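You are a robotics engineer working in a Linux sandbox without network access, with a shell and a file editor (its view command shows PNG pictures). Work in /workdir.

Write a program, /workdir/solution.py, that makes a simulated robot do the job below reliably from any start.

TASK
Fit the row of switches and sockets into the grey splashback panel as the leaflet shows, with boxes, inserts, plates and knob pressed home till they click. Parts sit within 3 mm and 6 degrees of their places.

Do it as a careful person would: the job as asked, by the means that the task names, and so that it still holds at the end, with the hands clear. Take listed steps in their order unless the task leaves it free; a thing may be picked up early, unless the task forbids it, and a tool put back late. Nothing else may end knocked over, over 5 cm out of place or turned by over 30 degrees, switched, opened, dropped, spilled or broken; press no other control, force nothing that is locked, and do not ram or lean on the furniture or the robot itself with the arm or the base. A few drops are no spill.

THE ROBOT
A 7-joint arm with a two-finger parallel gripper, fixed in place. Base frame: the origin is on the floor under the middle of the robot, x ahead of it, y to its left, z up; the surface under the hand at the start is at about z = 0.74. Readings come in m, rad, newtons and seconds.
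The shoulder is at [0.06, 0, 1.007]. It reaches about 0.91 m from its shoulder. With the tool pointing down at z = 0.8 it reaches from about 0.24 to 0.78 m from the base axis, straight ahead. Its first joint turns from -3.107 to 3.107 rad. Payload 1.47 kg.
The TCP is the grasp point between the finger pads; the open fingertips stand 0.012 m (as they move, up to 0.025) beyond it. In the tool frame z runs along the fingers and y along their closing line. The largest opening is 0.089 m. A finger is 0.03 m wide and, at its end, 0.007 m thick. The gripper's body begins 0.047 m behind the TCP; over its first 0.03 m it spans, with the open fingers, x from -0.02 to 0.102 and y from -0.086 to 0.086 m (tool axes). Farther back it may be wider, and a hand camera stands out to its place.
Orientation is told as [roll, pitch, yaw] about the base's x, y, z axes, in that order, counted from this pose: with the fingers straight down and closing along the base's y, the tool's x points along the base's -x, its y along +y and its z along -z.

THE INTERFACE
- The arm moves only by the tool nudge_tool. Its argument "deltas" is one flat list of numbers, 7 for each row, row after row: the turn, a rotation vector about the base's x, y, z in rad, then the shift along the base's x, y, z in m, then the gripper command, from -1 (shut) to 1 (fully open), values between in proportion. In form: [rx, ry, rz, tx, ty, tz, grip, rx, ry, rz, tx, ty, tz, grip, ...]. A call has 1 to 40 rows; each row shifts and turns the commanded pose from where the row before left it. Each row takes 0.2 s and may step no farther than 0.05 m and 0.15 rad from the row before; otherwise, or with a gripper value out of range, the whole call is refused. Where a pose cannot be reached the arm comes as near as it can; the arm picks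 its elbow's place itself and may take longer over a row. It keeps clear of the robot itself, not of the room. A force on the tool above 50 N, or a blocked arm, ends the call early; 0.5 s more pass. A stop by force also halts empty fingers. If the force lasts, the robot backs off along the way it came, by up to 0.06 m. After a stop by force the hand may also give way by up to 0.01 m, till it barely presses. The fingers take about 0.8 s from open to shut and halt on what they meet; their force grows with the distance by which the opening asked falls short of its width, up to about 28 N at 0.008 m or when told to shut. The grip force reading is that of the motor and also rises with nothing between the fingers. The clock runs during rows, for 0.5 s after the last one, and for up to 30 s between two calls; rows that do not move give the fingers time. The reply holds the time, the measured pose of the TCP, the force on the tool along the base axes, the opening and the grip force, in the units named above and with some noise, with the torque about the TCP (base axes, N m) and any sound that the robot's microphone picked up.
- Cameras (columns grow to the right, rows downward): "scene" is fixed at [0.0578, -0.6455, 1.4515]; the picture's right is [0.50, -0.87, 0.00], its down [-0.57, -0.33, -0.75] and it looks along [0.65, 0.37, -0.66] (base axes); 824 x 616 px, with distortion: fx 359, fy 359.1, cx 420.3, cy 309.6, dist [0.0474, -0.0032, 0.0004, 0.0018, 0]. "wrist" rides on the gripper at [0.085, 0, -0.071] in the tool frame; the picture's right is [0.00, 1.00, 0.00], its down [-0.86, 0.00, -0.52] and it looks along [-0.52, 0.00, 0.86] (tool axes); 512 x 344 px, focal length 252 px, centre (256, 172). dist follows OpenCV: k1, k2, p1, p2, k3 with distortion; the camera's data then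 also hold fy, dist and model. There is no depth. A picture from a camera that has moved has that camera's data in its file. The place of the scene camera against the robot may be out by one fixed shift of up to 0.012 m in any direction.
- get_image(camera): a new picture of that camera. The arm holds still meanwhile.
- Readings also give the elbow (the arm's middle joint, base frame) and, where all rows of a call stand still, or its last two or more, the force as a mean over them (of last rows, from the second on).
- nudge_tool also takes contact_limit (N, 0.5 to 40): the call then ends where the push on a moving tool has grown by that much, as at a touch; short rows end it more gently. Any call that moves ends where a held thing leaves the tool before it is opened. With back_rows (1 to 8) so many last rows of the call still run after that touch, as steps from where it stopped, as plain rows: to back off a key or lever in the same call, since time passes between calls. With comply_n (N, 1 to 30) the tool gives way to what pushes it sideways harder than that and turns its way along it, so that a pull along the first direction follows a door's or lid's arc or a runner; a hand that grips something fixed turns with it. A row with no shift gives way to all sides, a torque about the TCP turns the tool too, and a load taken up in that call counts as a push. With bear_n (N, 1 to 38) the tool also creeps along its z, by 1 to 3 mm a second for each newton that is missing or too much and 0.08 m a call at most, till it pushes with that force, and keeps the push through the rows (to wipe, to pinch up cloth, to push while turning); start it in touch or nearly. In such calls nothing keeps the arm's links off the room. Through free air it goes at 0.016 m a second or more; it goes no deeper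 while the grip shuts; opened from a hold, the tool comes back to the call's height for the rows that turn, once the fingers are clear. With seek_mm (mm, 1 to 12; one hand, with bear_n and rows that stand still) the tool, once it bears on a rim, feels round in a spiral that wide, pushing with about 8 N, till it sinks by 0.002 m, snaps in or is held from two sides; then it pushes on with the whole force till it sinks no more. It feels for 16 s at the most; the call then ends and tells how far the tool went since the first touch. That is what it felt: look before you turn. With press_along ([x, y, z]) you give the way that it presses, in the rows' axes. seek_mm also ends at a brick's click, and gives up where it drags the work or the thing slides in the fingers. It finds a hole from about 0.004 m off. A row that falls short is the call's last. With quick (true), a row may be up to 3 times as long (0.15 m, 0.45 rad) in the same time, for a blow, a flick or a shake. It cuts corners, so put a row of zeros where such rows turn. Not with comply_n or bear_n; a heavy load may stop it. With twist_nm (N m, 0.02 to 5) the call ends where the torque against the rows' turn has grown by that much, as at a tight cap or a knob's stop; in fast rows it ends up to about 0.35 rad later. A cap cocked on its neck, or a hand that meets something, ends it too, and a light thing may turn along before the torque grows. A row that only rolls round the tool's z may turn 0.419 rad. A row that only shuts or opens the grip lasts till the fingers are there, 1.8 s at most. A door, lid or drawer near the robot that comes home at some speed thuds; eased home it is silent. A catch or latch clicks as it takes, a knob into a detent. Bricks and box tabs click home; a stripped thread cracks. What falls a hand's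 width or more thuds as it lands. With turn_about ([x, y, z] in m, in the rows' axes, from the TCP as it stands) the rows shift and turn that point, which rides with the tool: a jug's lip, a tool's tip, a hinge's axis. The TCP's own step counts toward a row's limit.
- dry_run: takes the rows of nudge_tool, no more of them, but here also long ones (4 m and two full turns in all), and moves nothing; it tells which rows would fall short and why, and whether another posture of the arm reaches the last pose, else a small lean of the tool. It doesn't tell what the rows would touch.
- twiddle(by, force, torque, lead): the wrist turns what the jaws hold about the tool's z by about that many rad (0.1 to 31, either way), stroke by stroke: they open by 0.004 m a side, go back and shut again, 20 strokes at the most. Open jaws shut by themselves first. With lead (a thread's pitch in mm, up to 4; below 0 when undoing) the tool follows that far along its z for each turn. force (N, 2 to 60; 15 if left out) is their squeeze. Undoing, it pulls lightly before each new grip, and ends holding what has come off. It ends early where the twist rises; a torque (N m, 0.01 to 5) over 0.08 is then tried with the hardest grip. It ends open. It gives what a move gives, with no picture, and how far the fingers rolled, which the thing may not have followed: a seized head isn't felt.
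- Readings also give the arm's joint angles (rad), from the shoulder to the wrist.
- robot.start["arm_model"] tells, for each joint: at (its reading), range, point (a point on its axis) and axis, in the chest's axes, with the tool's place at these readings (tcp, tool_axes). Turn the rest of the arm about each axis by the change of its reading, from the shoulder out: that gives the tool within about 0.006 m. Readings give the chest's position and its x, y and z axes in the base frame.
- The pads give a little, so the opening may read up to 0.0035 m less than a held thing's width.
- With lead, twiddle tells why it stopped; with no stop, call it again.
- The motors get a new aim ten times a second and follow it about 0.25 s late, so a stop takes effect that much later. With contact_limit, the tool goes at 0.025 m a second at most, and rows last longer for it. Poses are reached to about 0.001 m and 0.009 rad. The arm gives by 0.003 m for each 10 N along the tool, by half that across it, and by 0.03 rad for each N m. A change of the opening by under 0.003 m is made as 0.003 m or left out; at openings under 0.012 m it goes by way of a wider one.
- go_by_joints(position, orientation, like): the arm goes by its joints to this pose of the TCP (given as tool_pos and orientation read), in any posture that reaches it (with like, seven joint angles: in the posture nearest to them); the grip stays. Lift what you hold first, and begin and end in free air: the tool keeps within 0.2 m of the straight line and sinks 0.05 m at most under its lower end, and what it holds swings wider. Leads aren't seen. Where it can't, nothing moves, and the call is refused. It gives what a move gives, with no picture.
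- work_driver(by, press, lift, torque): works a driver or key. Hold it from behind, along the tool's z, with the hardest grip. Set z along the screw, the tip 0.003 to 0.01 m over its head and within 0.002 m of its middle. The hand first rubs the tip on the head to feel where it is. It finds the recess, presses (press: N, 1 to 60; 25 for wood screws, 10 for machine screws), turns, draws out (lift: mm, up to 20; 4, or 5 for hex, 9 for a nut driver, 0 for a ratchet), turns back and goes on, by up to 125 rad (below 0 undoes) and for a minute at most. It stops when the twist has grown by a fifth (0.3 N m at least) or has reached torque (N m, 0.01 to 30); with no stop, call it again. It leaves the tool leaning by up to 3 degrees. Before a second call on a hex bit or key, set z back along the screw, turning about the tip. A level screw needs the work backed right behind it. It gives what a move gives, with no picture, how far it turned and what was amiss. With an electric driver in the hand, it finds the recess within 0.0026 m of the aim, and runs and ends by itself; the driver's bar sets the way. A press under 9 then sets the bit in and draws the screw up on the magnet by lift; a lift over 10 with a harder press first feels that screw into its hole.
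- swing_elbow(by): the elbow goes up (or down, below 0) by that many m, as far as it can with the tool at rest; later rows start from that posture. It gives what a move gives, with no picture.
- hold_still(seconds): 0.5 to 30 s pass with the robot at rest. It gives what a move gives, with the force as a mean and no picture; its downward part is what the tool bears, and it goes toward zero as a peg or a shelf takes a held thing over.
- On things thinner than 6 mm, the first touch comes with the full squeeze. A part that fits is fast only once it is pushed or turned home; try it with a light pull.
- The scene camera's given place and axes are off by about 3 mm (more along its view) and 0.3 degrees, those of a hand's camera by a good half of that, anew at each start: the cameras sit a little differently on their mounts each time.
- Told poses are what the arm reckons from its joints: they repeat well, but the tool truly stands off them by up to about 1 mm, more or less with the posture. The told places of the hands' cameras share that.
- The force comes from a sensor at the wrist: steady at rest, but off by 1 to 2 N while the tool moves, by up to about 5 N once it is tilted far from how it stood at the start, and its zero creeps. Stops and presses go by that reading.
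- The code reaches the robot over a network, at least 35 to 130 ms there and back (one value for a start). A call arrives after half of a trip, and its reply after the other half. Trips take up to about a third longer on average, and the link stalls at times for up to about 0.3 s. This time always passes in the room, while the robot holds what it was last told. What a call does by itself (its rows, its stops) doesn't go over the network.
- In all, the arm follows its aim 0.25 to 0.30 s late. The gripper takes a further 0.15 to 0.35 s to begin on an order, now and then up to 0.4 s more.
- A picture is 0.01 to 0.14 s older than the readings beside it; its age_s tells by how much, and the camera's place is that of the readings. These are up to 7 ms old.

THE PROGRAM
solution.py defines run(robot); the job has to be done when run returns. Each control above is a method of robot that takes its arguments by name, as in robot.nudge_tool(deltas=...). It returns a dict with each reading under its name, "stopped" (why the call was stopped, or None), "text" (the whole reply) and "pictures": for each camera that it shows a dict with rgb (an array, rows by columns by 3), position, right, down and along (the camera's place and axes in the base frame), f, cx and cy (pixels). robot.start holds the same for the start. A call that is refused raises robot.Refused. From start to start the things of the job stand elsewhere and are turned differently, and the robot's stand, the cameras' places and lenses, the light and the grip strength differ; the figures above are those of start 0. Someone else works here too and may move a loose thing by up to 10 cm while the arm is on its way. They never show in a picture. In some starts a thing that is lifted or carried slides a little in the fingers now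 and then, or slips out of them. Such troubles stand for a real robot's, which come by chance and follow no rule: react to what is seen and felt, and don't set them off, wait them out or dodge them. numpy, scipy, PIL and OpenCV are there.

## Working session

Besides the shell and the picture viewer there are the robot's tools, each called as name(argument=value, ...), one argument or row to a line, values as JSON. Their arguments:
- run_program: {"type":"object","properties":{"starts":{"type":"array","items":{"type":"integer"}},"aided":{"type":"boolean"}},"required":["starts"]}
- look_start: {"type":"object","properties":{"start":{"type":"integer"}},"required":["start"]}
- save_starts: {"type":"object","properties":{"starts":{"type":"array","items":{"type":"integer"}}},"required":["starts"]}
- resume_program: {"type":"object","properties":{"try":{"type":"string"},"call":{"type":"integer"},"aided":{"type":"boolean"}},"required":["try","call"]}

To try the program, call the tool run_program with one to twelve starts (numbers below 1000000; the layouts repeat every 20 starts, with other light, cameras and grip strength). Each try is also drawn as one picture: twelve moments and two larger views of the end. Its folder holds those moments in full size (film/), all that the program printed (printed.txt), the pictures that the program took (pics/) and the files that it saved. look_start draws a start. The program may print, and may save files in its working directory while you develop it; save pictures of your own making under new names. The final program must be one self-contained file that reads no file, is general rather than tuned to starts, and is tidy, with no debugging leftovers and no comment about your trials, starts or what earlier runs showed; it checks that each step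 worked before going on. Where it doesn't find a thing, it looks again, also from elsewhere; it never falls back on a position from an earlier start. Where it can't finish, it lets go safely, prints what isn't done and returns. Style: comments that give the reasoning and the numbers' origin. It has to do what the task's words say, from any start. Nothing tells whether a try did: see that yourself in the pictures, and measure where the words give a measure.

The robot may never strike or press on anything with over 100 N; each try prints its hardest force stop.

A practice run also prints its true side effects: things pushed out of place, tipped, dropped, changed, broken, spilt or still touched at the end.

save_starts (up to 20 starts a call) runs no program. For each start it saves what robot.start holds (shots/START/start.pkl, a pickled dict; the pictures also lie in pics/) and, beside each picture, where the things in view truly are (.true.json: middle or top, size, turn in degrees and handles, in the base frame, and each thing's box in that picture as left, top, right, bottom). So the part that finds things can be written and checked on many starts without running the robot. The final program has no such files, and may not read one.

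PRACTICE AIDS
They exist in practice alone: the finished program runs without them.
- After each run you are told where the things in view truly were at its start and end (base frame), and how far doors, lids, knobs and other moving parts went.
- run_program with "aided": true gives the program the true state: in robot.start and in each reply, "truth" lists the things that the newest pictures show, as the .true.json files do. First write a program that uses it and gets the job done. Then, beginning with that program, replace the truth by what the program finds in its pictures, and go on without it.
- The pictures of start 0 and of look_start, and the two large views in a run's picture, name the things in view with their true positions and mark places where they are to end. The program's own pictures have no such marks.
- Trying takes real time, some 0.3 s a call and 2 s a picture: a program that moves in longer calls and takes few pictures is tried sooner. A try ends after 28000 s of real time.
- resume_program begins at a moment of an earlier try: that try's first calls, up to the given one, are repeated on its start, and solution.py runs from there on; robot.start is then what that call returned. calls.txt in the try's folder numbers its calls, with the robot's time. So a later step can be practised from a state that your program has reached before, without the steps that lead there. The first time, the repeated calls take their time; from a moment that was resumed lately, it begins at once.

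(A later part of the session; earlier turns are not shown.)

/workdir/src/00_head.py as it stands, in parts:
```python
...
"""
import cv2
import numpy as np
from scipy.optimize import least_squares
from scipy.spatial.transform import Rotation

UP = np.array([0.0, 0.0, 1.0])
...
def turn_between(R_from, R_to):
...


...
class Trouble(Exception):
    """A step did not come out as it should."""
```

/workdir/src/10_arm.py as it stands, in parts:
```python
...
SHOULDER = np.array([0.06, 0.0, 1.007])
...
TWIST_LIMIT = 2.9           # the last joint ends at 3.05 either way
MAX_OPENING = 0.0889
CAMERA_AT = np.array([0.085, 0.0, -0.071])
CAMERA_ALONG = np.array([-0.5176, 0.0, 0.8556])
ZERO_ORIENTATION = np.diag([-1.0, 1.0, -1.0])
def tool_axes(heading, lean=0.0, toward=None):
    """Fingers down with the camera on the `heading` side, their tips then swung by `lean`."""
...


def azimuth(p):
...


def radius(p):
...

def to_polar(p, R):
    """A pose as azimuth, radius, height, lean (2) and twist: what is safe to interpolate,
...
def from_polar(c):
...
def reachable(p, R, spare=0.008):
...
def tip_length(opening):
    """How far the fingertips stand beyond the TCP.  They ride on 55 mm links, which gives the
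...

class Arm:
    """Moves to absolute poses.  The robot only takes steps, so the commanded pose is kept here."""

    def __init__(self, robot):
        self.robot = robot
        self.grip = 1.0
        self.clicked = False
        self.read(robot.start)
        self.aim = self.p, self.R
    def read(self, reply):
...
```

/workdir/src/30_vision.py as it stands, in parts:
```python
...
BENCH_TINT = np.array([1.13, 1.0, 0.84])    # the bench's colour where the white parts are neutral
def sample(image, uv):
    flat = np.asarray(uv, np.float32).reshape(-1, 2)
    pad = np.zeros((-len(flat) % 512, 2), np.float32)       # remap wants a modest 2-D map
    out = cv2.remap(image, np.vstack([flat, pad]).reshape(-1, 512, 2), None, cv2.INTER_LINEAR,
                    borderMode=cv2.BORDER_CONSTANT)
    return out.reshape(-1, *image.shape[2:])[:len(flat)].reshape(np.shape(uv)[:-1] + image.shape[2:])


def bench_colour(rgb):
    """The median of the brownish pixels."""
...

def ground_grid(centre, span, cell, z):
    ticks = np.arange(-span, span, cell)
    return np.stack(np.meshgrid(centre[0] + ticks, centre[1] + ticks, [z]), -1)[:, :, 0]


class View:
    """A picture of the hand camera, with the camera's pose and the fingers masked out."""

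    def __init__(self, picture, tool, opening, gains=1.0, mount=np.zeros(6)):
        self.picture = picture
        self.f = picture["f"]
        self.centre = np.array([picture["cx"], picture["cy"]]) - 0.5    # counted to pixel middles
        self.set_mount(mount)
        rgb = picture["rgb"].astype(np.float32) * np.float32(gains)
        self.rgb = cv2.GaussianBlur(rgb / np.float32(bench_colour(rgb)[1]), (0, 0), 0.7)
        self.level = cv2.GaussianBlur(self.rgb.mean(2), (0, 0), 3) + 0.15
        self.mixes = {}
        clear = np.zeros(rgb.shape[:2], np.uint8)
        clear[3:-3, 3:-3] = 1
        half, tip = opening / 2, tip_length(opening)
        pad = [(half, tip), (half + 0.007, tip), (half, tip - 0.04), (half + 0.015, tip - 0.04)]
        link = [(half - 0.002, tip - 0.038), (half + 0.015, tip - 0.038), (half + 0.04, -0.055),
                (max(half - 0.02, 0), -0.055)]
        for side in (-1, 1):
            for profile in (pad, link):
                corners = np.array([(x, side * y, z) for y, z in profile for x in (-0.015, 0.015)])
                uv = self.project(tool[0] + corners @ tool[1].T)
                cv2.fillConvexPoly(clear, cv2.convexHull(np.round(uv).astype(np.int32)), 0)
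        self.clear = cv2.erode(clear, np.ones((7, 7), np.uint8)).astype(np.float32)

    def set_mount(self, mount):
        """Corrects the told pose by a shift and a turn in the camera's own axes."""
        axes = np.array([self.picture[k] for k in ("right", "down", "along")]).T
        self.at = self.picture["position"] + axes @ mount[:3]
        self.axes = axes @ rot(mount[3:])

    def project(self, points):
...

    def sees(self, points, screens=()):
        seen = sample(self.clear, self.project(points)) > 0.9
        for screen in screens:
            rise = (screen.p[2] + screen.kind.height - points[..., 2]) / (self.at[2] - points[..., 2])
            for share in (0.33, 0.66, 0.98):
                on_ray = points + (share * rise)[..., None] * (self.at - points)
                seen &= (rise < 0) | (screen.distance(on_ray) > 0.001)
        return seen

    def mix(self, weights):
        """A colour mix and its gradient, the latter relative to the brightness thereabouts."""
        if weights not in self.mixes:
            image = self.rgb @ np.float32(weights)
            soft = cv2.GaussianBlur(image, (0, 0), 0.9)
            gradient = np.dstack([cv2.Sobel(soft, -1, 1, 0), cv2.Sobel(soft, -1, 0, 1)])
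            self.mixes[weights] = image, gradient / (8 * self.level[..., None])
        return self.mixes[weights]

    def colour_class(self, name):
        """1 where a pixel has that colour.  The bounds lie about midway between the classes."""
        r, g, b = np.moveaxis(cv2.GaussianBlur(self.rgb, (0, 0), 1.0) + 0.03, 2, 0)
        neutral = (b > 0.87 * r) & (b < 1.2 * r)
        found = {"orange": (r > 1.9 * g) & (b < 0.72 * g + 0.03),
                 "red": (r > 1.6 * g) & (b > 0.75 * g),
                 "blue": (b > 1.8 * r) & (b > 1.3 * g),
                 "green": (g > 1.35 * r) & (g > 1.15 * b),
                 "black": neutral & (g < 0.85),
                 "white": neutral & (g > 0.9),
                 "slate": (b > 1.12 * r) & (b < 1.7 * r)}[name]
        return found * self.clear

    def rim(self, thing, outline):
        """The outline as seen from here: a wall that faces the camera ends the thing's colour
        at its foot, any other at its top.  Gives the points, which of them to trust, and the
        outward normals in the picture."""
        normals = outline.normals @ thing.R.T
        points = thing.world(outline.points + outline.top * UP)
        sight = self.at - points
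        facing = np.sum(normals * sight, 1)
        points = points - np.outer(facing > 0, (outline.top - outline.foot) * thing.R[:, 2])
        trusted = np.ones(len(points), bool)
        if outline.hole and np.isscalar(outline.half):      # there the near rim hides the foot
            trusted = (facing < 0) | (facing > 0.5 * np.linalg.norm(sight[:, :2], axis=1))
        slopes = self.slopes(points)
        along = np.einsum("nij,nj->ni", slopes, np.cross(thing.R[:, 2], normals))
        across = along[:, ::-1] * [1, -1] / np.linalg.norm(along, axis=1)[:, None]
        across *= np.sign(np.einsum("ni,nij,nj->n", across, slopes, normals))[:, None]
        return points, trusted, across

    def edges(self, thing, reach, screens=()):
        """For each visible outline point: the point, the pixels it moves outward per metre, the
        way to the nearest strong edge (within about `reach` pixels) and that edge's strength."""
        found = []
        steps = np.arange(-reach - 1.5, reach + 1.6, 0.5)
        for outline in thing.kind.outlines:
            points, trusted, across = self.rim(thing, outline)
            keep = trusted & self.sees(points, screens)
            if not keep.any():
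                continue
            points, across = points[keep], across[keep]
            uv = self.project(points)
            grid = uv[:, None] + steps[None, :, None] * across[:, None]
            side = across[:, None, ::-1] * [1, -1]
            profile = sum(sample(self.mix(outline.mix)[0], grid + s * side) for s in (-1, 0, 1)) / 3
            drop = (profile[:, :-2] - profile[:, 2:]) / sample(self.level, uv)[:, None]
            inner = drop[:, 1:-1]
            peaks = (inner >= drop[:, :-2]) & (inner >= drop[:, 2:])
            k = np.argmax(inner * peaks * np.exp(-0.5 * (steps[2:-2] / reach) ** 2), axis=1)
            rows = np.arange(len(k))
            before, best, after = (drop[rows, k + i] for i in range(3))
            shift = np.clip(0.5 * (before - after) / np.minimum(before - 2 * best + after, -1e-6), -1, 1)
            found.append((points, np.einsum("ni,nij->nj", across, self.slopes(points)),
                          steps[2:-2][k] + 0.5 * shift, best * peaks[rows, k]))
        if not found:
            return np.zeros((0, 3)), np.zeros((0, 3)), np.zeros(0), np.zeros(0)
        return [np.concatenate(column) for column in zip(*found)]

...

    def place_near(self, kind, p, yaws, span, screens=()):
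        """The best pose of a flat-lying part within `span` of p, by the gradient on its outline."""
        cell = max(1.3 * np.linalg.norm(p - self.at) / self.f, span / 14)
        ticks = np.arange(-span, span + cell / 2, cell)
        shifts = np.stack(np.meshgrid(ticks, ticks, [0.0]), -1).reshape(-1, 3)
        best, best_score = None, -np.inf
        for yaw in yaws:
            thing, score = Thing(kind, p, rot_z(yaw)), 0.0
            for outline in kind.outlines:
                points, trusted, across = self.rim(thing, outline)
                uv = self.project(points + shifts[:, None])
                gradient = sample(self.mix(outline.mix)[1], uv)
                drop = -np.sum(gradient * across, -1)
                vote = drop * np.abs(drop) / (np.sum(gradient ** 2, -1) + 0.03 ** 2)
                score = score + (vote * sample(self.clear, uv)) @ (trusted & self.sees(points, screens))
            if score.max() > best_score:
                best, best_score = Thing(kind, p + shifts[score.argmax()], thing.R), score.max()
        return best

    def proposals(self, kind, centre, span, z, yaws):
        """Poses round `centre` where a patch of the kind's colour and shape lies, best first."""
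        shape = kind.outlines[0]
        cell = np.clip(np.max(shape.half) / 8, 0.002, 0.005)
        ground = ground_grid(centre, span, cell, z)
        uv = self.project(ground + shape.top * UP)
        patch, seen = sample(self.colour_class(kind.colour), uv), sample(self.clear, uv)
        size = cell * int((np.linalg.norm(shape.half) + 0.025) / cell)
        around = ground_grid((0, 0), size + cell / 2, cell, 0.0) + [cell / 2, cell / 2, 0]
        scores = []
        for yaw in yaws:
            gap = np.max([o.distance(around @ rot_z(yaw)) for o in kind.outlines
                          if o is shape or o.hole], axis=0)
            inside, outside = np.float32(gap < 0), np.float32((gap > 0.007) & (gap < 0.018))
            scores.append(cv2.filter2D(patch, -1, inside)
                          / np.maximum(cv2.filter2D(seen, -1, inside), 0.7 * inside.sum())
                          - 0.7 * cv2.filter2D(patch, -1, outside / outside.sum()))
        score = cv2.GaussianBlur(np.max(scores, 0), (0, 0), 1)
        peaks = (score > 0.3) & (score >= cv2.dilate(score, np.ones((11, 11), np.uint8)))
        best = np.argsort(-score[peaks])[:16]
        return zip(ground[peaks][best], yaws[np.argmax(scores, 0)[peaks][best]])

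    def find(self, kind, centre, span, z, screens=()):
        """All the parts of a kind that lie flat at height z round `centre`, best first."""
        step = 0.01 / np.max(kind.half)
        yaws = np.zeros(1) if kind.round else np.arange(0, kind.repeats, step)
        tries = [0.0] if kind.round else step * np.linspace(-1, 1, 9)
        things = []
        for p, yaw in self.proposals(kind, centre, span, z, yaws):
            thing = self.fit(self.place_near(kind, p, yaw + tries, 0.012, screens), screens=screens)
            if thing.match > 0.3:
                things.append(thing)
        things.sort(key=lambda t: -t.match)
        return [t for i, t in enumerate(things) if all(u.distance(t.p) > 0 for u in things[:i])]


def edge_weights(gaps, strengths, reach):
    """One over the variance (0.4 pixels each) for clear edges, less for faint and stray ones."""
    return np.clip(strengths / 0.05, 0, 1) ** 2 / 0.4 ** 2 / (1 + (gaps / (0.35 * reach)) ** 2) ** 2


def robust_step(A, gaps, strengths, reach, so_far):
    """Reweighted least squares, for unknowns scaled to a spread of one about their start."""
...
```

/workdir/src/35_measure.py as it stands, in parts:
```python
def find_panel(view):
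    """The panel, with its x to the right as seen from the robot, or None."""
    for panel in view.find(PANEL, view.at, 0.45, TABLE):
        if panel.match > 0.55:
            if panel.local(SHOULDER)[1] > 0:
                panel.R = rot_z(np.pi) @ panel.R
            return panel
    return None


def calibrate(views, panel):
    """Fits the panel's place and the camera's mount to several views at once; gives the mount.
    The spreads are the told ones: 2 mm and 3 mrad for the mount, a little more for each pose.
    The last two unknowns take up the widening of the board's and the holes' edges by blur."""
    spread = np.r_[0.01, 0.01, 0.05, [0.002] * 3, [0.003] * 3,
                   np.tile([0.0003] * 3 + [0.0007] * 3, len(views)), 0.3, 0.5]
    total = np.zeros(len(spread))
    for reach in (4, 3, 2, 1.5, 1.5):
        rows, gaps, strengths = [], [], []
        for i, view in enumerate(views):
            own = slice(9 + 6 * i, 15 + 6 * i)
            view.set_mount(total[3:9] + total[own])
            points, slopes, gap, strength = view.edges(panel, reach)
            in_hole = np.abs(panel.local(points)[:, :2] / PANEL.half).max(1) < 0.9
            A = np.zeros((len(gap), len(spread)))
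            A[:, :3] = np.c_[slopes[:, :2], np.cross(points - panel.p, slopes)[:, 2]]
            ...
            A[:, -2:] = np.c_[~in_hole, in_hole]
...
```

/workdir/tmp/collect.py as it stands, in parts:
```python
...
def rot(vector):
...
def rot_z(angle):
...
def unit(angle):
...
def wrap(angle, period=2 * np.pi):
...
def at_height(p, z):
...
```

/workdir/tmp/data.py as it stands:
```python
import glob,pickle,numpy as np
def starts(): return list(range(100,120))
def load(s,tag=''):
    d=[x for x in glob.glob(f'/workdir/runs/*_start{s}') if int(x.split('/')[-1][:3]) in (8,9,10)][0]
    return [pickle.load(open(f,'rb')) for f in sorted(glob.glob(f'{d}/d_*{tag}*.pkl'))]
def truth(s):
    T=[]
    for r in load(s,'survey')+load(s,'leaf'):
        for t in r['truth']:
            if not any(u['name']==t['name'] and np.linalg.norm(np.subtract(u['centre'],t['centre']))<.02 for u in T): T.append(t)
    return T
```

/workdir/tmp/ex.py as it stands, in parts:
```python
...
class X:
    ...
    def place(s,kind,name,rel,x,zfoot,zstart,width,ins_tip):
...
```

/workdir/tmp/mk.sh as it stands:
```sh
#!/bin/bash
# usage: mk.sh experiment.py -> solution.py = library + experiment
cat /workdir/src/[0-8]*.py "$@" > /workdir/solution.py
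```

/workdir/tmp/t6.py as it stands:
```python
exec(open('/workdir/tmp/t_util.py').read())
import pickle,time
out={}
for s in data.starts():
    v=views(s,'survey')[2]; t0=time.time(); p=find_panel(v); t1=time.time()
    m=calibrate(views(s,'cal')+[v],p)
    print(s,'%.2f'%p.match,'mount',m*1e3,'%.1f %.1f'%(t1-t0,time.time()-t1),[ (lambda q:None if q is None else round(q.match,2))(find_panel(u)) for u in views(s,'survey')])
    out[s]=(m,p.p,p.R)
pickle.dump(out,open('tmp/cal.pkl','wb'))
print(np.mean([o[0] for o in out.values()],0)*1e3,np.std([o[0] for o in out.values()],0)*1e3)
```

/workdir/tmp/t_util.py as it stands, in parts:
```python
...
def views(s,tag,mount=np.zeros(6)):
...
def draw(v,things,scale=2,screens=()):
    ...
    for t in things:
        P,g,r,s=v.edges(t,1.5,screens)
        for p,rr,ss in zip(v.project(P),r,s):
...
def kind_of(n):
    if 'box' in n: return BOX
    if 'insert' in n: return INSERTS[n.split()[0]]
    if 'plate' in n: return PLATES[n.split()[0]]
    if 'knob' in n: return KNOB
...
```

View /workdir/tmp/a.png

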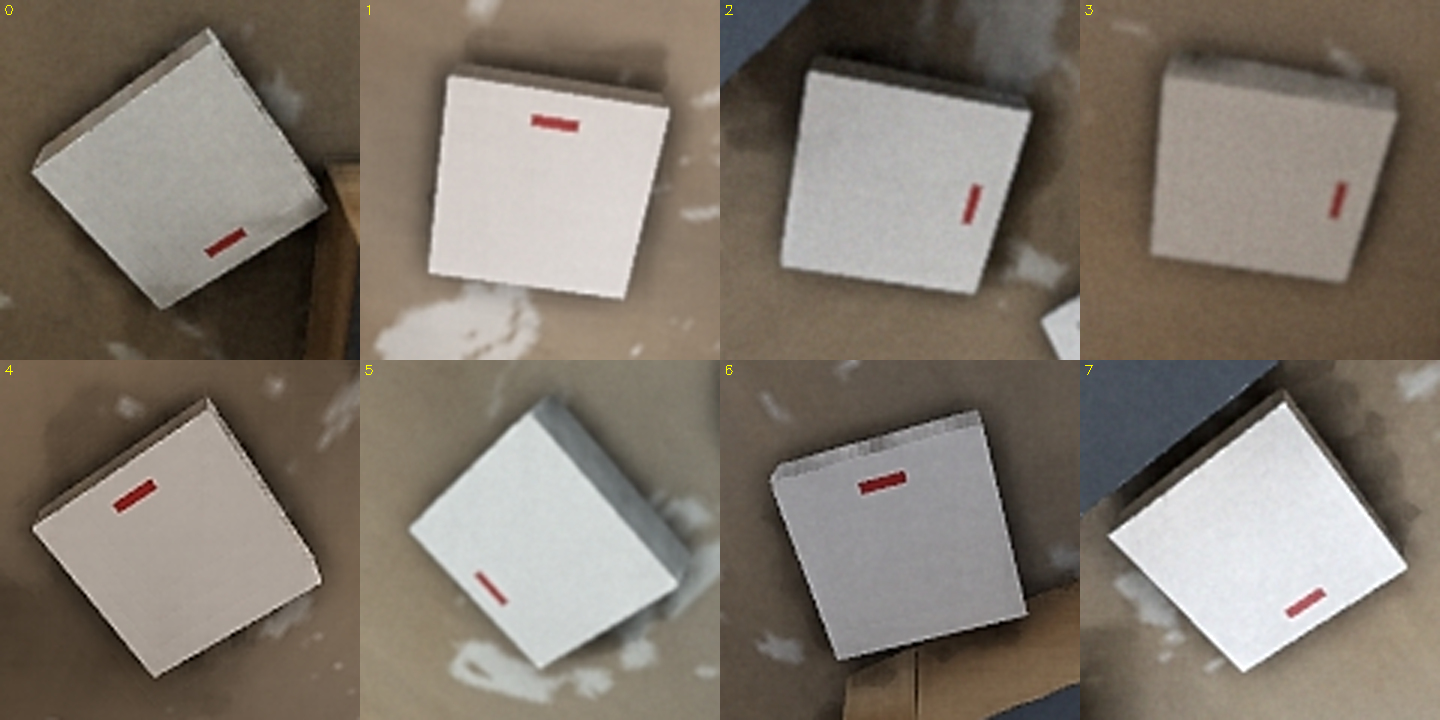

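```bash
cd /workdir && cat > src/20_parts.py <<'EOF'
# ---------------------------------------------------------------------------------------------
# The parts.  Sizes are those of the kit (standard 71 mm pitch, 68 mm holes, 55 mm plates).
# A part's origin is the middle of its underside; fitted, its x runs along the row to the right.
# ---------------------------------------------------------------------------------------------
TABLE = 0.74
PANEL_HEIGHT = 0.057        # a 12 mm board on 45 mm battens
SLOTS = 0.071 * np.array([-1.5, -0.5, 0.5, 1.5])

# Mixes of R, G, B that are higher on a thing than round it.
WHITE, DARK = (0.0, 0.3, 0.7), (-0.3, -0.4, -0.3)
RED, GREEN, BLUE = (1.0, -1.0, 0.0), (-1.0, 1.0, 0.0), (-1.0, 0.0, 1.0)
METAL, BRASS = (-0.7, 0.0, 1.0), (1.0, 0.0, -1.0)


def flat_distance(q, half):
    """From points to a circle or rectangle round the origin; below zero inside it."""
    if np.isscalar(half):
        return np.hypot(q[..., 0], q[..., 1]) - half
    x, y = np.abs(q[..., 0]) - half[0], np.abs(q[..., 1]) - half[1]
    return np.hypot(np.maximum(x, 0), np.maximum(y, 0)) + np.minimum(np.maximum(x, y), 0)


def ground_grid(centre, span, cell, z):
    ticks = cell * np.arange(-int(span / cell), int(span / cell) + 1)
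    return np.stack(np.meshgrid(centre[0] + ticks, centre[1] + ticks, [z]), -1)[:, :, 0]


class Outline:
    """The upright wall of a solid (or of a hole in it), as points with outward normals."""

    def __init__(self, half, foot, top, mix, hole=False, x=0.0, slope=0.0, spacing=0.004):
        self.half, self.top, self.mix, self.hole = half, top, mix, hole
        self.middle = np.array([x, 0.0, 0.0])
        if np.isscalar(half):
            angles = np.linspace(0, 2 * np.pi, max(int(2 * np.pi * half / spacing), 32), False)
            normals = np.c_[np.cos(angles), np.sin(angles)]
            points = half * normals
        else:
            points, normals = [], []
            for n in np.array([[1, 0], [0, 1], [-1, 0], [0, -1]]):
                t = n[::-1]
                length = abs(t @ half) - 0.003          # corners are blurred: keep off them
                for s in np.linspace(-length, length, int(2 * length / spacing) + 1):
                    points.append(n * half + s * t)
                    normals.append(n)
        self.feet = np.c_[points, np.full(len(points), foot)] + self.middle
        self.tops = np.c_[self.feet[:, :2], top + slope * self.feet[:, 1]]
        self.normals = np.c_[np.array(normals) * (-1 if hole else 1), np.zeros(len(points))]

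    def distance(self, q):
        return flat_distance(q - self.middle, self.half) * (-1 if self.hole else 1)


class Face:
    """The marks on a part's top, which tell what it is and which way round it lies: spots of
    (x, y, radius or half sides) in which `mix` is high, within `half` of the middle."""

    def __init__(self, half, z, mix, spots):
        grid = ground_grid((0, 0), 0.028, 0.0015, z).reshape(-1, 3)
        self.points, self.mix = grid[flat_distance(grid, half) < 0], mix
        gap = np.min([flat_distance(self.points - [x, y, 0], size) for x, y, size in spots], 0)
        self.pattern = np.clip(0.5 - gap / 0.004, 0, 1)     # soft, as the pictures are


class Kind:
    """What is known of a kind of part.  `half` is its radius or its half sides, `colour` the
    class of its top, `ways` how many of its four quarter turns fit its place."""

    def __init__(self, name, half, height, colour, outlines, face=None, ways=4):
        self.name, self.half, self.height = name, half, height
        self.colour, self.outlines, self.face, self.ways = colour, outlines, face, ways
        self.round = np.isscalar(half)
        self.repeats = np.pi / 2 if self.round or half[0] == half[1] else np.pi


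def insert_kind(colour, mix, top, marks=None):
    face = marks and Face((0.018, 0.018), 0.036, *marks)
    return Kind(colour + " insert", (0.035, 0.035), 0.036 if marks else 0.052, colour,
                [Outline((0.0207, 0.0207), 0.0265, top, mix),
                 Outline((0.0349, 0.0349), 0.0246, 0.026, METAL)], face, 2 if marks else 4)


def plate_kind(name, top, face, ways, slope=0.0):
    return Kind(name + " plate", (0.0275, 0.0275), top + 0.0275 * slope, "white",
                [Outline((0.0274, 0.0274), 0.0005, top, WHITE, slope=slope)], face, ways)


def pair(x, radius):
    return [(-x, 0.0, radius), (x, 0.0, radius)]


PANEL = Kind("panel", (0.18, 0.07), PANEL_HEIGHT, "slate",
             [Outline((0.18, 0.07), 0.045, PANEL_HEIGHT, BLUE, spacing=0.008)]
             + [Outline(0.0337, 0.045, PANEL_HEIGHT, BLUE, hole=True, x=x, spacing=0.006)
                for x in SLOTS])
BOX = Kind("box", 0.035, 0.037, "orange", [Outline(0.035, 0.036, 0.037, RED)])
INSERTS = [insert_kind("red", RED, 0.036, (WHITE, [(0.0, 0.0, (0.0135, 0.0063))])),
           insert_kind("blue", BLUE, 0.036),
           insert_kind("black", DARK, 0.035, (BRASS, pair(0.0095, 0.004))),
           insert_kind("green", GREEN, 0.035, (WHITE, pair(0.012, 0.005)))]
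FRAME = Kind("cover frame", (0.1475, 0.041), 0.012, "white",
             [Outline((0.1477, 0.0412), 0.001, 0.012, WHITE, spacing=0.008)]
             + [Outline((0.028, 0.028), 0.004, 0.012, WHITE, hole=True, x=x, spacing=0.008)
                for x in SLOTS], ways=2)
PLATES = [plate_kind("rocker", 0.0143, Face((0.024, 0.024), 0.0135, RED,
                                            [(0.0, -0.02, (0.006, 0.0015))]), 1, slope=0.045),
          plate_kind("dimmer", 0.0125, Face((0.023, 0.023), 0.0125, DARK, [(0.0, 0.0, 0.004)]), 4),
          plate_kind("socket", 0.0153, Face(0.014, 0.0085, DARK, pair(0.0095, 0.0025)), 2),
          plate_kind("aerial", 0.0153, Face((0.023, 0.023), 0.0153, DARK, pair(0.012, 0.0063)), 2)]
KNOB = Kind("knob", 0.016, 0.015, "white", [Outline(0.0158, 0.0005, 0.014, WHITE)])


class Thing:
    """A part of some kind at some pose."""

    def __init__(self, kind, p, R):
        self.kind, self.p, self.R = kind, np.array(p, float), R
        self.match = 0.0        # the share of its outline that the last picture bore out

    @property
    def yaw(self):
        return np.arctan2(self.R[1, 0], self.R[0, 0])

    def world(self, points):
        return self.p + np.asarray(points) @ self.R.T

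    def local(self, points):
        return (np.asarray(points) - self.p) @ self.R

    def distance(self, points):
        """From points to the prism round this thing; below zero inside it."""
        q = self.local(points)
        flat = flat_distance(q, self.kind.half)
        above = q[..., 2] - self.kind.height
        return np.where(above > 0, np.hypot(np.maximum(flat, 0), above), flat)


EOF
python3 - <<'EOF'
p='/workdir/src/30_vision.py'; s=open(p).read()
a=s.index('def ground_grid'); b=s.index('class View')
s=s[:a]+s[b:]
a=s.index('    def rim('); b=s.index('    def place_near')
s=s[:a]+'''    def rim(self, thing, outline):
        """The outline as seen from here.  A wall that faces the camera shows its foot and, if it
        looks wide enough, its top; any other only its top.  Gives these points, their numbers
        on the outline and their outward normals in the picture."""
        tops, feet = thing.world(outline.tops), thing.world(outline.feet)
        normals = outline.normals @ thing.R.T
        sight = self.at - tops
        facing = np.sum(normals * sight, 1)
        slopes = self.slopes(tops)
        along = np.einsum("nij,nj->ni", slopes, np.cross(thing.R[:, 2], normals))
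        across = along[:, ::-1] * [1, -1] / np.linalg.norm(along, axis=1)[:, None]
        across *= np.sign(np.einsum("ni,nij,nj->n", across, slopes, normals))[:, None]
        width = np.einsum("ni,nij,nj->n", across, slopes, feet - tops)
        show_top, show_foot = (facing < 0) | (width > 3), facing > 0
        if outline.hole and np.isscalar(outline.half):      # at its sides the near rim hides it
            show_foot = facing > 0.5 * np.linalg.norm(sight[:, :2], axis=1)
        numbers = np.r_[np.flatnonzero(show_top), np.flatnonzero(show_foot)]
        return np.vstack([tops[show_top], feet[show_foot]]), numbers, across[numbers]

    def edges(self, thing, reach, screens=()):
        """For each visible outline point: the point, the pixels it moves outward per metre, the
        way to the nearest strong edge (within about `reach` pixels), that edge's strength and
        the point's number."""
        found = [(np.zeros((0, 3)), np.zeros((0, 3)), np.zeros(0), np.zeros(0), np.zeros(0))]
        steps = np.arange(-reach - 1.5, reach + 1.6, 0.5)
        for i, outline in enumerate(thing.kind.outlines):
            points, numbers, across = self.rim(thing, outline)
            keep = self.sees(points, screens)
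            if not keep.any():
                continue
            points, across = points[keep], across[keep]
            uv = self.project(points)
            grid = uv[:, None] + steps[None, :, None] * across[:, None]
            side = across[:, None, ::-1] * [1, -1]
            profile = sum(sample(self.mix(outline.mix)[0], grid + s * side) for s in (-1, 0, 1)) / 3
            drop = (profile[:, :-2] - profile[:, 2:]) / sample(self.level, uv)[:, None]
            inner = drop[:, 1:-1]
            peaks = (inner >= drop[:, :-2]) & (inner >= drop[:, 2:])
            k = np.argmax(inner * peaks * np.exp(-0.5 * (steps[2:-2] / reach) ** 2), axis=1)
            rows = np.arange(len(k))
            before, best, after = (drop[rows, k + j] for j in range(3))
            shift = 0.5 * (before - after) / np.minimum(before - 2 * best + after, -1e-6)
            found.append((points, np.einsum("ni,nij->nj", across, self.slopes(points)),
                          steps[2:-2][k] + 0.5 * np.clip(shift, -1, 1), best * peaks[rows, k],
                          1000 * i + numbers[keep]))
        return [np.concatenate(column) for column in zip(*found)]

    def fit(self, thing, freedom=None, screens=(), reaches=(4, 3, 2, 1.5, 1.5)):
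        """Moves the thing onto the edges.  `freedom` is how far it may plausibly be off along
        and about its own axes; by default it lies flat at its height."""
        if freedom is None:
            freedom = (0.01, 0.01, 0, 0, 0, 0 if thing.kind.round else 0.2)
        freedom, moved = np.array(freedom), np.zeros(6)
        for reach in reaches:
            points, slopes, gaps, strengths, numbers = self.edges(thing, reach, screens)
            A = np.c_[slopes @ thing.R, np.cross(points - thing.p, slopes) @ thing.R] * freedom
            step = robust_step(A, gaps, strengths, reach, moved)
            moved += step
            thing.p = thing.p + thing.R @ (freedom * step)[:3]
            thing.R = thing.R @ rot((freedom * step)[3:])
        good = (np.abs(gaps - A @ step) < 0.9) & (strengths > 0.025)
        thing.visible = len(set(numbers)) / sum(len(o.tops) for o in thing.kind.outlines)
        thing.match = (len(set(numbers[good])) / max(len(set(numbers)), 1)
                       * min(thing.visible / 0.6, 1))
        return thing

    def likeness(self, thing, screens=()):
        """How well the thing's top shows its marks (a correlation), or else its plain colour."""
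        face, top = thing.kind.face, thing.kind.outlines[0]
        if face is None:
            inside = (top.tops - top.middle) * [0.8, 0.8, 1]
            if thing.kind is FRAME:
                inside = top.tops - 0.006 * top.normals
            points = thing.world(inside)
            points = points[self.sees(points, screens)]
            shown = sample(self.colour_class(thing.kind.colour), self.project(points))
            return shown.mean() if len(points) > 4 else 0.0
        points = thing.world(face.points)
        seen = self.sees(points, screens)
        if face.pattern[seen].sum() < 0.7 * face.pattern.sum():
            return 0.0
        uv = self.project(points[seen])
        both = np.c_[sample(self.mix(face.mix)[0], uv) / sample(self.level, uv).mean(),
                     face.pattern[seen]]
        shading = np.c_[face.points[seen, :2], np.ones(len(uv))]
        shown, pattern = (both - shading @ np.linalg.lstsq(shading, both, rcond=None)[0]).T
        return shown @ pattern / np.sqrt((shown @ shown + len(uv) * 0.01 ** 2) * (pattern @ pattern))

'''+s[b:]
s=s.replace('''                points, trusted, across = self.rim(thing, outline)
                uv = self.project(points + shifts[:, None])''','''                points, _, across = self.rim(thing, outline)
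                uv = self.project(points + shifts[:, None])''').replace("@ (trusted & self.sees(points, screens))","@ self.sees(points, screens)")
s=s.replace('''        ticks = np.arange(-span, span + cell / 2, cell)
        shifts = np.stack(np.meshgrid(ticks, ticks, [0.0]), -1).reshape(-1, 3)
''','''        shifts = ground_grid((0, 0), span, cell, 0.0).reshape(-1, 3)
''')
s=s.replace('''        size = cell * int((np.linalg.norm(shape.half) + 0.025) / cell)
        around = ground_grid((0, 0), size + cell / 2, cell, 0.0) + [cell / 2, cell / 2, 0]
''','''        around = ground_grid((0, 0), np.linalg.norm(shape.half) + 0.025, cell, 0.0)
''')
a=s.index('    def find('); b=s.index('def edge_weights')
s=s[:a]+'''    def find(self, kinds, centre, span, z, screens=()):
        """The parts of these kinds, which share an outline, that lie flat at height z round
        `centre`, best first."""
        shape = kinds[-1]
        step = 0.01 / np.max(shape.half)
        yaws = np.zeros(1) if shape.round else np.arange(0, shape.repeats, step)
        tries = [0.0] if shape.round else step * np.linspace(-1, 1, 9)
        things = []
        for p, yaw in self.proposals(shape, centre, span, z, yaws):
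            rough = self.fit(self.place_near(shape, p, yaw + tries, 0.012, screens), screens=screens)
            if rough.match < 0.3:
                continue
            options = [Thing(kind, rough.p, rough.R @ rot_z(quarter * np.pi / 2)) for kind in kinds
                       for quarter in range(4 // kind.ways if kind.face else 1)]
            thing = self.fit(max(options, key=lambda t: self.likeness(t, screens)), screens=screens)
            thing.likeness = self.likeness(thing, screens)
            if thing.match > 0.4 and thing.likeness > 0.3:
                things.append(thing)
        things.sort(key=lambda t: -t.match)
        return [t for i, t in enumerate(things) if all(u.distance(t.p) > 0 for u in things[:i])]


'''+s[b:]
s=s.replace('''        r, g, b = np.moveaxis(cv2.GaussianBlur(self.rgb, (0, 0), 1.0) + 0.03, 2, 0)
''','''        r, g, b = self.channels
''').replace('''        self.mixes = {}
''','''        self.channels = cv2.split(cv2.GaussianBlur(self.rgb, (0, 0), 1.0) + 0.03)
        self.mixes = {}
''')
open(p,'w').write(s)
p='/workdir/src/35_measure.py'; s=open(p).read()
s=s.replace("view.find(PANEL,","view.find([PANEL],").replace("points, slopes, gap, strength = view","points, slopes, gap, strength, _ = view")
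open(p,'w').write(s)
p='/workdir/tmp/t_util.py'; s=open(p).read()
s=s.replace("P,g,r,s=v.edges","P,g,r,s,_=v.edges").replace("INSERTS[n.split()[0]]","[k for k in INSERTS if k.name.split()[0]==n.split()[0]][0]").replace("PLATES[n.split()[0]]","[k for k in PLATES if k.name==n][0]")
open(p,'w').write(s)
EOF
sed -i 's/            if thing.kind is FRAME:/            if np.max(top.half) > 0.1:/' src/30_vision.py
python3 tmp/t6.py | sed 's/np.float64//g' | tail -9
cat > tmp/t11.py <<'EOF'
exec(open('/workdir/tmp/t_util.py').read())
import pickle,time
cal=pickle.load(open('tmp/cal.pkl','rb'))
TP={};FP={};MISS=[]; t0=time.time(); nv=0
for s in data.starts():
    m,pp,pR=cal[s]; P=Thing(PANEL,pp,pR); T=data.truth(s); L=[t for t in T if t['name']=='leaflet'][0]
    ly=wrap(np.radians(L['yaw'])-P.yaw,np.pi)+P.yaw; LF=Thing(Kind('l',(0.23,0.4),0.0,'',[]),at_height(L['centre'],TABLE)+(0.4-0.105)*unit(ly+np.pi/2),rot_z(ly))
    got=set()
    for iv,v in enumerate(views(s,'survey',m)):
        nv+=1
        for ks in ([BOX],PLATES,[KNOB],[FRAME],*[[k] for k in INSERTS]):
            for t in v.find(ks,v.at,0.4,TABLE,[P]):
                if LF.distance(t.p)<0: continue
                hit=[i for i,u in enumerate(T) if kind_of(u['name']) is t.kind and np.linalg.norm((u['centre']-t.p)[:2])<0.008]
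                if hit:
                    u=T[hit[0]]; ye=0 if t.kind.round else abs(wrap(t.yaw-np.radians(u['yaw']),2*np.pi/t.kind.ways))
                    if ye>0.1: print('yaw wrong',s,iv,u['name'],ye,t.match,t.likeness,t.visible)
                    TP.setdefault(t.kind.name,[]).append((t.match,t.likeness,t.visible,np.linalg.norm((u['centre']-t.p)[:2])*1e3)); got.add(hit[0])
                else:
                    near=min(T,key=lambda u:np.linalg.norm((u['centre']-t.p)[:2]))
                    FP.setdefault(t.kind.name,[]).append((round(t.match,2),round(float(t.likeness),2),s,iv,near['name'],round(float(np.linalg.norm((near['centre']-t.p)[:2])),3)))
    MISS+=[(s,u['name'],P.local(u['centre'])) for i,u in enumerate(T) if i not in got and u['name']!='leaflet']
print('s/view',(time.time()-t0)/nv)
for k in TP: a=np.array(TP[k]); print(k,len(a),'match',np.percentile(a[:,0],[0,10,50]),'like',np.percentile(a[:,1],[0,10,50]),'err',np.percentile(a[:,3],[50,90,100]))
for k in FP: print('FP',k,len(FP[k]),sorted(FP[k],key=lambda x:-x[0]*x[1])[:8])
for m in MISS: print('miss',m)
EOF
python3 tmp/t11.py
```

```text
112 0.92 mount [-1.34  0.89 -0.41  0.12  0.55 -1.68] 0.7 0.2 [None, 0.84, 0.92, 0.76, None]
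113 0.74 mount [-1.1  -0.03  1.59  0.06 -0.16 -2.51] 0.9 0.2 [None, 0.84, 0.74, 0.83, None]
114 0.95 mount [-0.76 -0.36  0.35 -2.65  0.92 -1.91] 0.7 0.2 [None, 0.82, 0.95, 0.88, None]
115 0.74 mount [ 1.34 -0.39 -4.37 -1.34 -1.12 -1.3 ] 0.9 0.1 [None, None, 0.74, 0.81, None]
116 0.79 mount [-0.3  -0.3  -2.35 -1.48  0.96  0.36] 0.8 0.2 [0.6, 0.84, 0.79, 0.71, None]
117 0.75 mount [-1.43  1.37 -2.63 -0.    6.5  -4.78] 0.8 0.2 [None, 0.72, 0.75, 0.7, None]
118 0.88 mount [-1.54 -0.9   0.17  1.23 -0.29 -3.46] 1.0 0.2 [None, 0.87, 0.88, 0.83, None]
119 0.93 mount [-0.43 -0.37 -1.33  2.58  2.12  1.89] 0.7 0.2 [None, 0.93, 0.93, 0.85, None]
[-0.47 -0.15 -1.43 -0.19  0.61 -1.11] [1.02 0.84 1.84 1.55 2.14 1.88]Traceback (most recent call last):
  File "/workdir/tmp/t11.py", line 12, in <module>
    for t in v.find(ks,v.at,0.4,TABLE,[P]):
             ~~~~~~^^^^^^^^^^^^^^^^^^^^^^^
  File "/workdir/src/30_vision.py", line 237, in find
    thing = self.fit(max(options, key=lambda t: self.likeness(t, screens)), screens=screens)
                     ~~~^^^^^^^^^^^^^^^^^^^^^^^^^^^^^^^^^^^^^^^^^^^^^^^^^^
  File "/workdir/src/30_vision.py", line 237, in <lambda>
    thing = self.fit(max(options, key=lambda t: self.likeness(t, screens)), screens=screens)
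                                                ~~~~~~~~~~~~~^^^^^^^^^^^^
  File "/workdir/src/30_vision.py", line 171, in likeness
    shown = sample(self.colour_class(thing.kind.colour), self.project(points))
  File "/workdir/src/30_vision.py", line 10, in sample
    out = cv2.remap(image, np.vstack([flat, pad]).reshape(-1, 512, 2), None, cv2.INTER_LINEAR,
                    borderMode=cv2.BORDER_CONSTANT)
cv2.error: OpenCV(4.12.0) /io/opencv/modules/imgproc/src/imgwarp.cpp:1703: error: (-215:Assertion failed) !_map1.empty() in function 'remap'
```

```bash
cd /workdir && sed -i 's/pad = np.zeros((-len(flat) % 512, 2), np.float32)       # remap/pad = np.zeros((512 - len(flat) % 512, 2), np.float32)  # remap/' src/30_vision.py && python3 tmp/t11.py | sed 's/np.float64//g'
```

```text
s/view 1.819617838859558
rocker plate 51 match [0.51 0.75 0.98] like [0.64 0.7  0.8 ] err [0.94 1.95 4.48]
socket plate 42 match [0.75 0.79 0.96] like [0.57 0.65 0.81] err [0.86 1.84 2.75]
knob 46 match [0.56 0.63 0.88] like [0.97 1.   1.  ] err [1.22 2.45 5.9 ]
red insert 49 match [0.67 0.86 0.95] like [0.98 0.99 0.99] err [0.95 1.86 2.74]
blue insert 50 match [0.73 0.81 0.92] like [0.94 0.99 1.  ] err [0.96 1.57 2.49]
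black insert 37 match [0.94 0.96 0.99] like [0.91 0.92 0.95] err [0.86 1.75 1.94]
green insert 36 match [0.77 0.86 0.94] like [0.96 0.97 0.99] err [0.98 1.61 2.02]
box 185 match [0.46 0.78 0.93] like [0.78 0.95 1.  ] err [1.06 2.24 7.81]
cover frame 60 match [0.41 0.58 0.72] like [0.99 1.   1.  ] err [0.98 2.2  4.15]
dimmer plate 48 match [0.69 0.8  0.94] like [0.73 0.84 0.95] err [1.19 2.29 4.15]
aerial plate 49 match [0.67 0.87 0.98] like [0.87 0.96 0.98] err [1.04 1.93 4.25]
FP knob 291 [(0.68, 1.0, 101, 0, 'rocker plate', 0.019), (0.68, 1.0, 117, 1, 'green aerial insert', 0.041), (0.66, 1.0, 114, 0, 'socket plate', 0.012), (0.63, 1.0, 114, 1, 'dimmer knob', 0.037), (0.62, 1.0, 101, 3, 'rocker plate', 0.017), (0.62, 1.0, 104, 1, 'dimmer plate', 0.016), (0.62, 1.0, 109, 1, 'dimmer knob', 0.057), (0.62, 1.0, 109, 2, 'dimmer knob', 0.059)]
FP aerial plate 21 [(0.82, 0.39, 100, 4, 'cover frame', 0.095), (0.73, 0.43, 106, 2, 'socket plate', 0.002), (0.73, 0.42, 118, 3, 'cover frame', 0.052), (0.76, 0.38, 107, 3, 'cover frame', 0.117), (0.77, 0.34, 109, 2, 'socket plate', 0.004), (0.73, 0.35, 105, 3, 'cover frame', 0.12), (0.75, 0.34, 106, 3, 'cover frame', 0.119), (0.61, 0.41, 114, 4, 'cover frame', 0.09)]
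FP box 19 [(0.49, 1.0, 113, 3, 'flush box', 0.011), (0.46, 1.0, 101, 2, 'flush box', 0.032), (0.46, 1.0, 105, 2, 'flush box', 0.034), (0.52, 0.88, 115, 3, 'flush box', 0.011), (0.43, 1.0, 102, 2, 'flush box', 0.021), (0.43, 1.0, 111, 1, 'flush box', 0.033), (0.43, 1.0, 116, 2, 'flush box', 0.034), (0.43, 1.0, 119, 2, 'flush box', 0.035)]
FP cover frame 14 [(0.47, 1.0, 102, 2, 'cover frame', 0.071), (0.45, 0.97, 102, 3, 'cover frame', 0.151), (0.45, 0.96, 109, 1, 'cover frame', 0.151), (0.49, 0.88, 103, 2, 'cover frame', 0.07), (0.44, 0.98, 112, 2, 'flush box', 0.15), (0.45, 0.9, 115, 2, 'cover frame', 0.072), (0.42, 0.92, 118, 2, 'cover frame', 0.071), (0.4, 0.94, 119, 1, 'cover frame', 0.151)]
FP dimmer plate 3 [(0.51, 0.33, 102, 3, 'cover frame', 0.026), (0.47, 0.35, 119, 3, 'cover frame', 0.026), (0.49, 0.32, 104, 3, 'cover frame', 0.027)]
FP socket plate 7 [(0.77, 0.4, 104, 2, 'green aerial insert', 0.01), (0.48, 0.52, 105, 3, 'red light switch insert', 0.009), (0.62, 0.31, 103, 3, 'cover frame', 0.023), (0.54, 0.34, 108, 2, 'green aerial insert', 0.215), (0.52, 0.31, 117, 3, 'cover frame', 0.056), (0.42, 0.37, 110, 4, 'flush box', 0.103), (0.42, 0.35, 110, 1, 'rocker plate', 0.021)]
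FP rocker plate 3 [(0.8, 0.59, 106, 2, 'green aerial insert', 0.011), (0.61, 0.44, 116, 2, 'green aerial insert', 0.016), (0.56, 0.35, 119, 1, 'green aerial insert', 0.016)]
miss (100, 'flush box', array([-0.01,  0.  ,  0.02]))
miss (101, 'socket plate', array([0.46, 0.12, 0.01]))
miss (107, 'black socket insert', array([0.32, 0.16, 0.02]))
miss (110, 'black socket insert', array([0.53, 0.  , 0.02]))
miss (110, 'socket plate', array([-0.06,  0.01,  0.01]))
miss (111, 'dimmer plate', array([-0.08,  0.01,  0.01]))
miss (113, 'socket plate', array([0.04, 0.  , 0.01]))
miss (114, 'dimmer plate', array([-0.11,  0.  ,  0.01]))
miss (118, 'dimmer plate', array([ 0.05, -0.01,  0.01]))
```

```bash
cd /workdir && python3 - <<'EOF'
p='/workdir/src/10_arm.py'; s=open(p).read()
a=s.index('class Arm:')
s=s[:a]+'''def hand_points(opening):
    """Points on the outside of the fingers, the housing and the camera, in the tool's axes.
    A finger is 7 mm thick at its tip and, with its link, 0.45 mm thicker for each mm behind."""
    tip, points = tip_length(opening), []
    for side in (-1, 1):
        for x in np.linspace(-0.015, 0.015, 5):
            points.append((x, side * opening / 2, tip))
            points += [(x, side * (opening / 2 + 0.007 + 0.45 * back), tip - back)
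                       for back in (0.0, 0.01, 0.02, 0.03, 0.04, 0.05, 0.065, 0.08)]
    for x, half, z in ((-0.027, 0.052, -0.047), (0.027, 0.052, -0.047), (-0.056, 0.04, -0.08),
                       (-0.056, 0.04, -0.12), (0.07, 0.022, -0.06), (0.102, 0.022, -0.062),
                       (0.113, 0.022, -0.095), (0.06, 0.05, -0.16)):
        points += [(x, y, z) for y in np.linspace(-half, half, 5)]
    return np.array(points)


class Arm:
    """Moves to absolute poses.  The robot only takes steps, so the pose aimed at is kept here."""

    def __init__(self, robot):
        self.robot = robot
        self.grip = 1.0
        self.clicked = False
        self.read(robot.start)
        self.aim = self.p, self.R

    def read(self, reply):
        self.reply = reply
        self.p = np.array(reply["tool_pos"])
        self.R = Rotation.from_euler("xyz", reply["orientation"]).as_matrix() @ ZERO_ORIENTATION
        self.opening = reply["opening"]
        self.force = np.array(reply["contact_force"])
        self.clicked |= any(sound in str(reply.get("heard")) for sound in ("snap", "click"))

    @property
    def tip_height(self):
        return self.p[2] + tip_length(self.opening) * self.R[2, 2]

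    def send(self, rows, **options):
        """Runs rows of (turn, shift); tells whether all of them ran."""
        for first in range(0, len(rows), 40):
            deltas = [float(x) for row in rows[first:first + 40] for x in (*row, self.grip)]
            self.read(self.robot.nudge_tool(deltas=deltas, **options))
            if self.reply["stopped"]:
                self.aim = self.p, self.R
                return False
        return True

    def follow(self, poses, step=0.04, **options):
        rows = []
        for p, R in poses:
            shift, turn = p - self.aim[0], turn_between(self.aim[1], R)
            n = int(max(np.linalg.norm(shift) / step, np.linalg.norm(turn) / 0.14)) + 1
            rows += [np.r_[turn, shift] / n] * n
            self.aim = p, R
        return self.send(rows, **options)

    def line(self, p, R=None, **options):
        return self.follow([(p, self.aim[1] if R is None else R)], **options)

    def rise(self, by, **options):
        return self.line(self.aim[0] + by * UP, **options)

    def feel_down(self, by, limit=5.0):
        """Goes down slowly; tells whether it got all the way without touching anything."""
        return self.rise(-by, step=0.003, contact_limit=limit)

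    def settle(self, p, R):
        """Takes out what the arm is off by.  Its motors move in steps of about 0.5 mm."""
        for attempt in range(4):
            self.aim = self.p, self.R if attempt == 0 else R
            if not self.line(p, R, step=0.015) or np.linalg.norm((p - self.p)[:2]) < 0.0004:
                break

    def bear(self, force, **options):
        """Pushes straight down with a force for a moment, and keeps pushing."""
        self.send([np.zeros(6)] * 4, bear_n=force, press_along=[0.0, 0.0, -1.0], **options)

    def ease(self):
        """Ends a push.  The arm gives 0.3 mm for each newton, and its aim lies that much deeper."""
        self.send([np.r_[0, 0, 0, 0.0003 * max(self.force[2], 0.0) * UP] / 2] * 2)
        self.aim = self.p, self.R

    def set_opening(self, opening):
        grip = float(np.clip(2 * opening / MAX_OPENING - 1, -1, 1))
        if grip != self.grip:
            self.grip = grip
            self.send([np.zeros(6)])

    def unwind(self, p):
        """Takes the plain posture at p: elbow up, camera outward, last joint in mid range."""
        R = tool_axes(azimuth(p))
        orientation = Rotation.from_matrix(R @ ZERO_ORIENTATION).as_euler("xyz")
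        self.read(self.robot.go_by_joints(
            position=[float(x) for x in p], orientation=[float(x) for x in orientation],
            like=[float(azimuth(p)), 0.0, 0.0, 1.9, 0.0, 1.3, 0.0]))
        self.aim = self.p, self.R


'''
open(p,'w').write(s)

p='/workdir/src/20_parts.py'; s=open(p).read()
s=s.replace('''    def __init__(self, name, half, height, colour, outlines, face=None, ways=4):
        self.name, self.half, self.height = name, half, height
        self.colour, self.outlines, self.face, self.ways = colour, outlines, face, ways
''','''    def __init__(self, name, half, height, colour, outlines, face=None, ways=4, fit=None):
        self.name, self.half, self.height, self.fit = name, half, height, fit
        self.colour, self.outlines, self.face, self.ways = colour, outlines, face, ways
''')
s=s.replace('''class Kind:''','''# How a part is fitted.  It is gripped over `width` with the fingertips `tips` above its
# underside, which they must leave free for what it goes into.  That underside meets the rim of
# its place at height `rim` above the bench, is let go at `release` and ends up at `seat`.  It is
# pressed home with fingers `spread` apart on a face at `pad` above its underside.
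Fit = namedtuple("Fit", "width tips rim release seat spread pad")


class Kind:''')
s=s.replace('''Outline((0.0349, 0.0349), 0.0246, 0.026, METAL)], face, 2 if marks else 4)''','''Outline((0.0349, 0.0349), 0.0246, 0.026, METAL)], face, 2 if marks else 4,
                Fit(0.0415, 0.028, 0.059, 0.0365, 0.035, 0.0 if marks else 0.015, 0.0362))''')
s=s.replace('''def plate_kind(name, top, face, ways, slope=0.0):''','''def plate_kind(name, top, face, ways, slope=0.0, rim=0.072, spread=0.0, pad=None):''')
s=s.replace('''WHITE, slope=slope)], face, ways)''','''WHITE, slope=slope)], face, ways,
                Fit(0.055, 0.0065, rim, 0.0653, 0.064, spread, pad or top))''')
s=s.replace('''BOX = Kind("box", 0.035, 0.037, "orange", [Outline(0.035, 0.036, 0.037, RED)])''','''BOX = Kind("box", 0.035, 0.037, "orange", [Outline(0.035, 0.036, 0.037, RED)],
           fit=Fit(0.0695, 0.022, 0.057, 0.04, 0.0217, 0.0, 0.003))''')
s=s.replace('''for x in SLOTS], ways=2)''','''for x in SLOTS], ways=2, fit=Fit(0.015, 0.0075, 0.072, 0.061, 0.057, 0.0, 0.012))''')
s=s.replace('''DARK, [(0.0, 0.0, 0.004)]), 4),''','''DARK, [(0.0, 0.0, 0.004)]), 4,
                     rim=0.08, spread=0.015),''').replace('''pair(0.0095, 0.0025)), 2),''','''pair(0.0095, 0.0025)), 2,
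                     pad=0.0085),''')
s=s.replace('''[Outline(0.0158, 0.0005, 0.014, WHITE)])''','''[Outline(0.0158, 0.0005, 0.014, WHITE)],
            fit=Fit(0.0315, 0.003, 0.088, 0.0783, 0.077, 0.0, 0.0148))
# The leaflet is an A3 sheet that leans back at 60 degrees; it is found by its lowest strip.
LEAFLET = Kind("leaflet", (0.22, 0.16), 0.008, "white", [])
LEAFLET_FOOT = Kind("leaflet", (0.21, 0.02), 0.0, "white", [Outline((0.21, 0.02), 0.0, 0.0, WHITE)])''')
s=s.replace('''        self.match = 0.0        # the share of its outline that the last picture bore out
''','''        self.visible = 0.0      # the share of its outline that the last picture showed,
        self.match = 0.0        # the share of that which lay on an edge,
        self.likeness = 0.0     # and how like this kind its top looked

    @property
    def score(self):
        return self.match * min(self.likeness / 0.7, 1.0) * (0.8 + 0.2 * self.visible)
''')
s=s.replace('''    def distance(self, points):
        """From points to the prism''','''    def moved(self, p, R):
        """Where it is when the frame that its pose is told in stands at p, R."""
        return Thing(self.kind, p + R @ self.p, R @ self.R)

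    def seen_from(self, p, R):
        return Thing(self.kind, (self.p - p) @ R, R.T @ self.R)

    def corners(self):
        half = np.ones(2) * self.kind.half
        count = 2 + int(half[0] / 0.02)
        return self.world([(x, y, 0.0) for x in np.linspace(-half[0], half[0], count)
                           for y in (-half[1], 0.0, half[1])])

    def distance(self, points):
        """From points to the prism''')
open(p,'w').write(s)
p='/workdir/src/00_head.py'; s=open(p).read()
s=s.replace('''import cv2
import numpy as np
from scipy.optimize import least_squares
from scipy.spatial.transform''','''from collections import namedtuple
from itertools import product

import cv2
import numpy as np
from scipy.spatial import Delaunay
from scipy.spatial.transform''')
open(p,'w').write(s)
p='/workdir/src/35_measure.py'; s=open(p).read()
s=s.replace('''def calibrate(''','''def find_leaflet(view, panel):
    """The leaflet behind the panel, as a leaning slab with all that is behind it, or None."""
    yaws = panel.yaw + np.arange(-0.4, 0.41, 0.025)
    for p, yaw in view.proposals(LEAFLET_FOOT, panel.world([0, 0.25, 0]), 0.42, TABLE, yaws):
        if panel.local(p)[1] > 0.12:
            R = rot_z(yaw) @ rot([np.radians(60), 0.0, 0.0])
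            return Thing(LEAFLET, p - 0.02 * unit(yaw + np.pi / 2) + 0.1485 * R[:, 1], R)
    return None


def calibrate(''')
open(p,'w').write(s)
EOF
cat > src/40_bench.py <<'EOF'
# ---------------------------------------------------------------------------------------------
# The bench: what lies where, and how to move the hand over it.
# ---------------------------------------------------------------------------------------------
GROUPS = [[BOX], *[[kind] for kind in INSERTS], [FRAME], PLATES, [KNOB]]    # by shared outline


class Bench:
    def __init__(self, robot):
        self.robot, self.arm = robot, Arm(robot)
        self.gains, self.mount = 1.0, np.zeros(6)
        self.panel = self.leaflet = self.ground = None
        self.loose, self.fitted = [], []
        self.held = None                # the part in the fingers, in the tool's axes
        self.surveys = 0

    def look(self):
        picture = self.robot.get_image(camera="wrist")["pictures"]["wrist"]
        return View(picture, (self.arm.p, self.arm.R), self.arm.opening, self.gains, self.mount)

    def look_down(self, az, r):
        """A picture from 0.36 m above the bench; this lean turns the camera straight down."""
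        self.travel(*from_polar(np.array([az, r, TABLE + 0.3, 0.0, -0.5, 0.0])))
        return self.look()

    def still_wanted(self, kind):
        return (4 if kind is BOX else 1) - sum(thing.kind is kind for thing in self.fitted)

    def candidates(self, kind):
        return sorted((t for t in self.loose if t.kind is kind), key=lambda t: -t.score)

    def obstacles(self, but=None):
        """All that stands on the bench; of doubtful sightings only as many as there are parts."""
        loose = [thing for group in GROUPS for kind in group
                 for thing in self.candidates(kind)[:self.still_wanted(kind)]]
        return [thing for thing in [self.panel, self.leaflet, *self.fitted, *loose]
                if thing is not None and thing is not but]

    def clearance(self, points, obstacles):
        return min(thing.distance(points).min() for thing in obstacles)

    def body(self):
        points = hand_points(self.arm.opening)
        return points if self.held is None else np.vstack([points, self.held.corners()])

    def route(self, p, R, bulge):
        """Poses along an arc to p, R, drawn in by `bulge`, each as low as clears what is under
        it.  An empty hand stays above all loose parts, in case one has been moved."""
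        start, end, body = to_polar(*self.arm.aim), to_polar(p, R), self.body()
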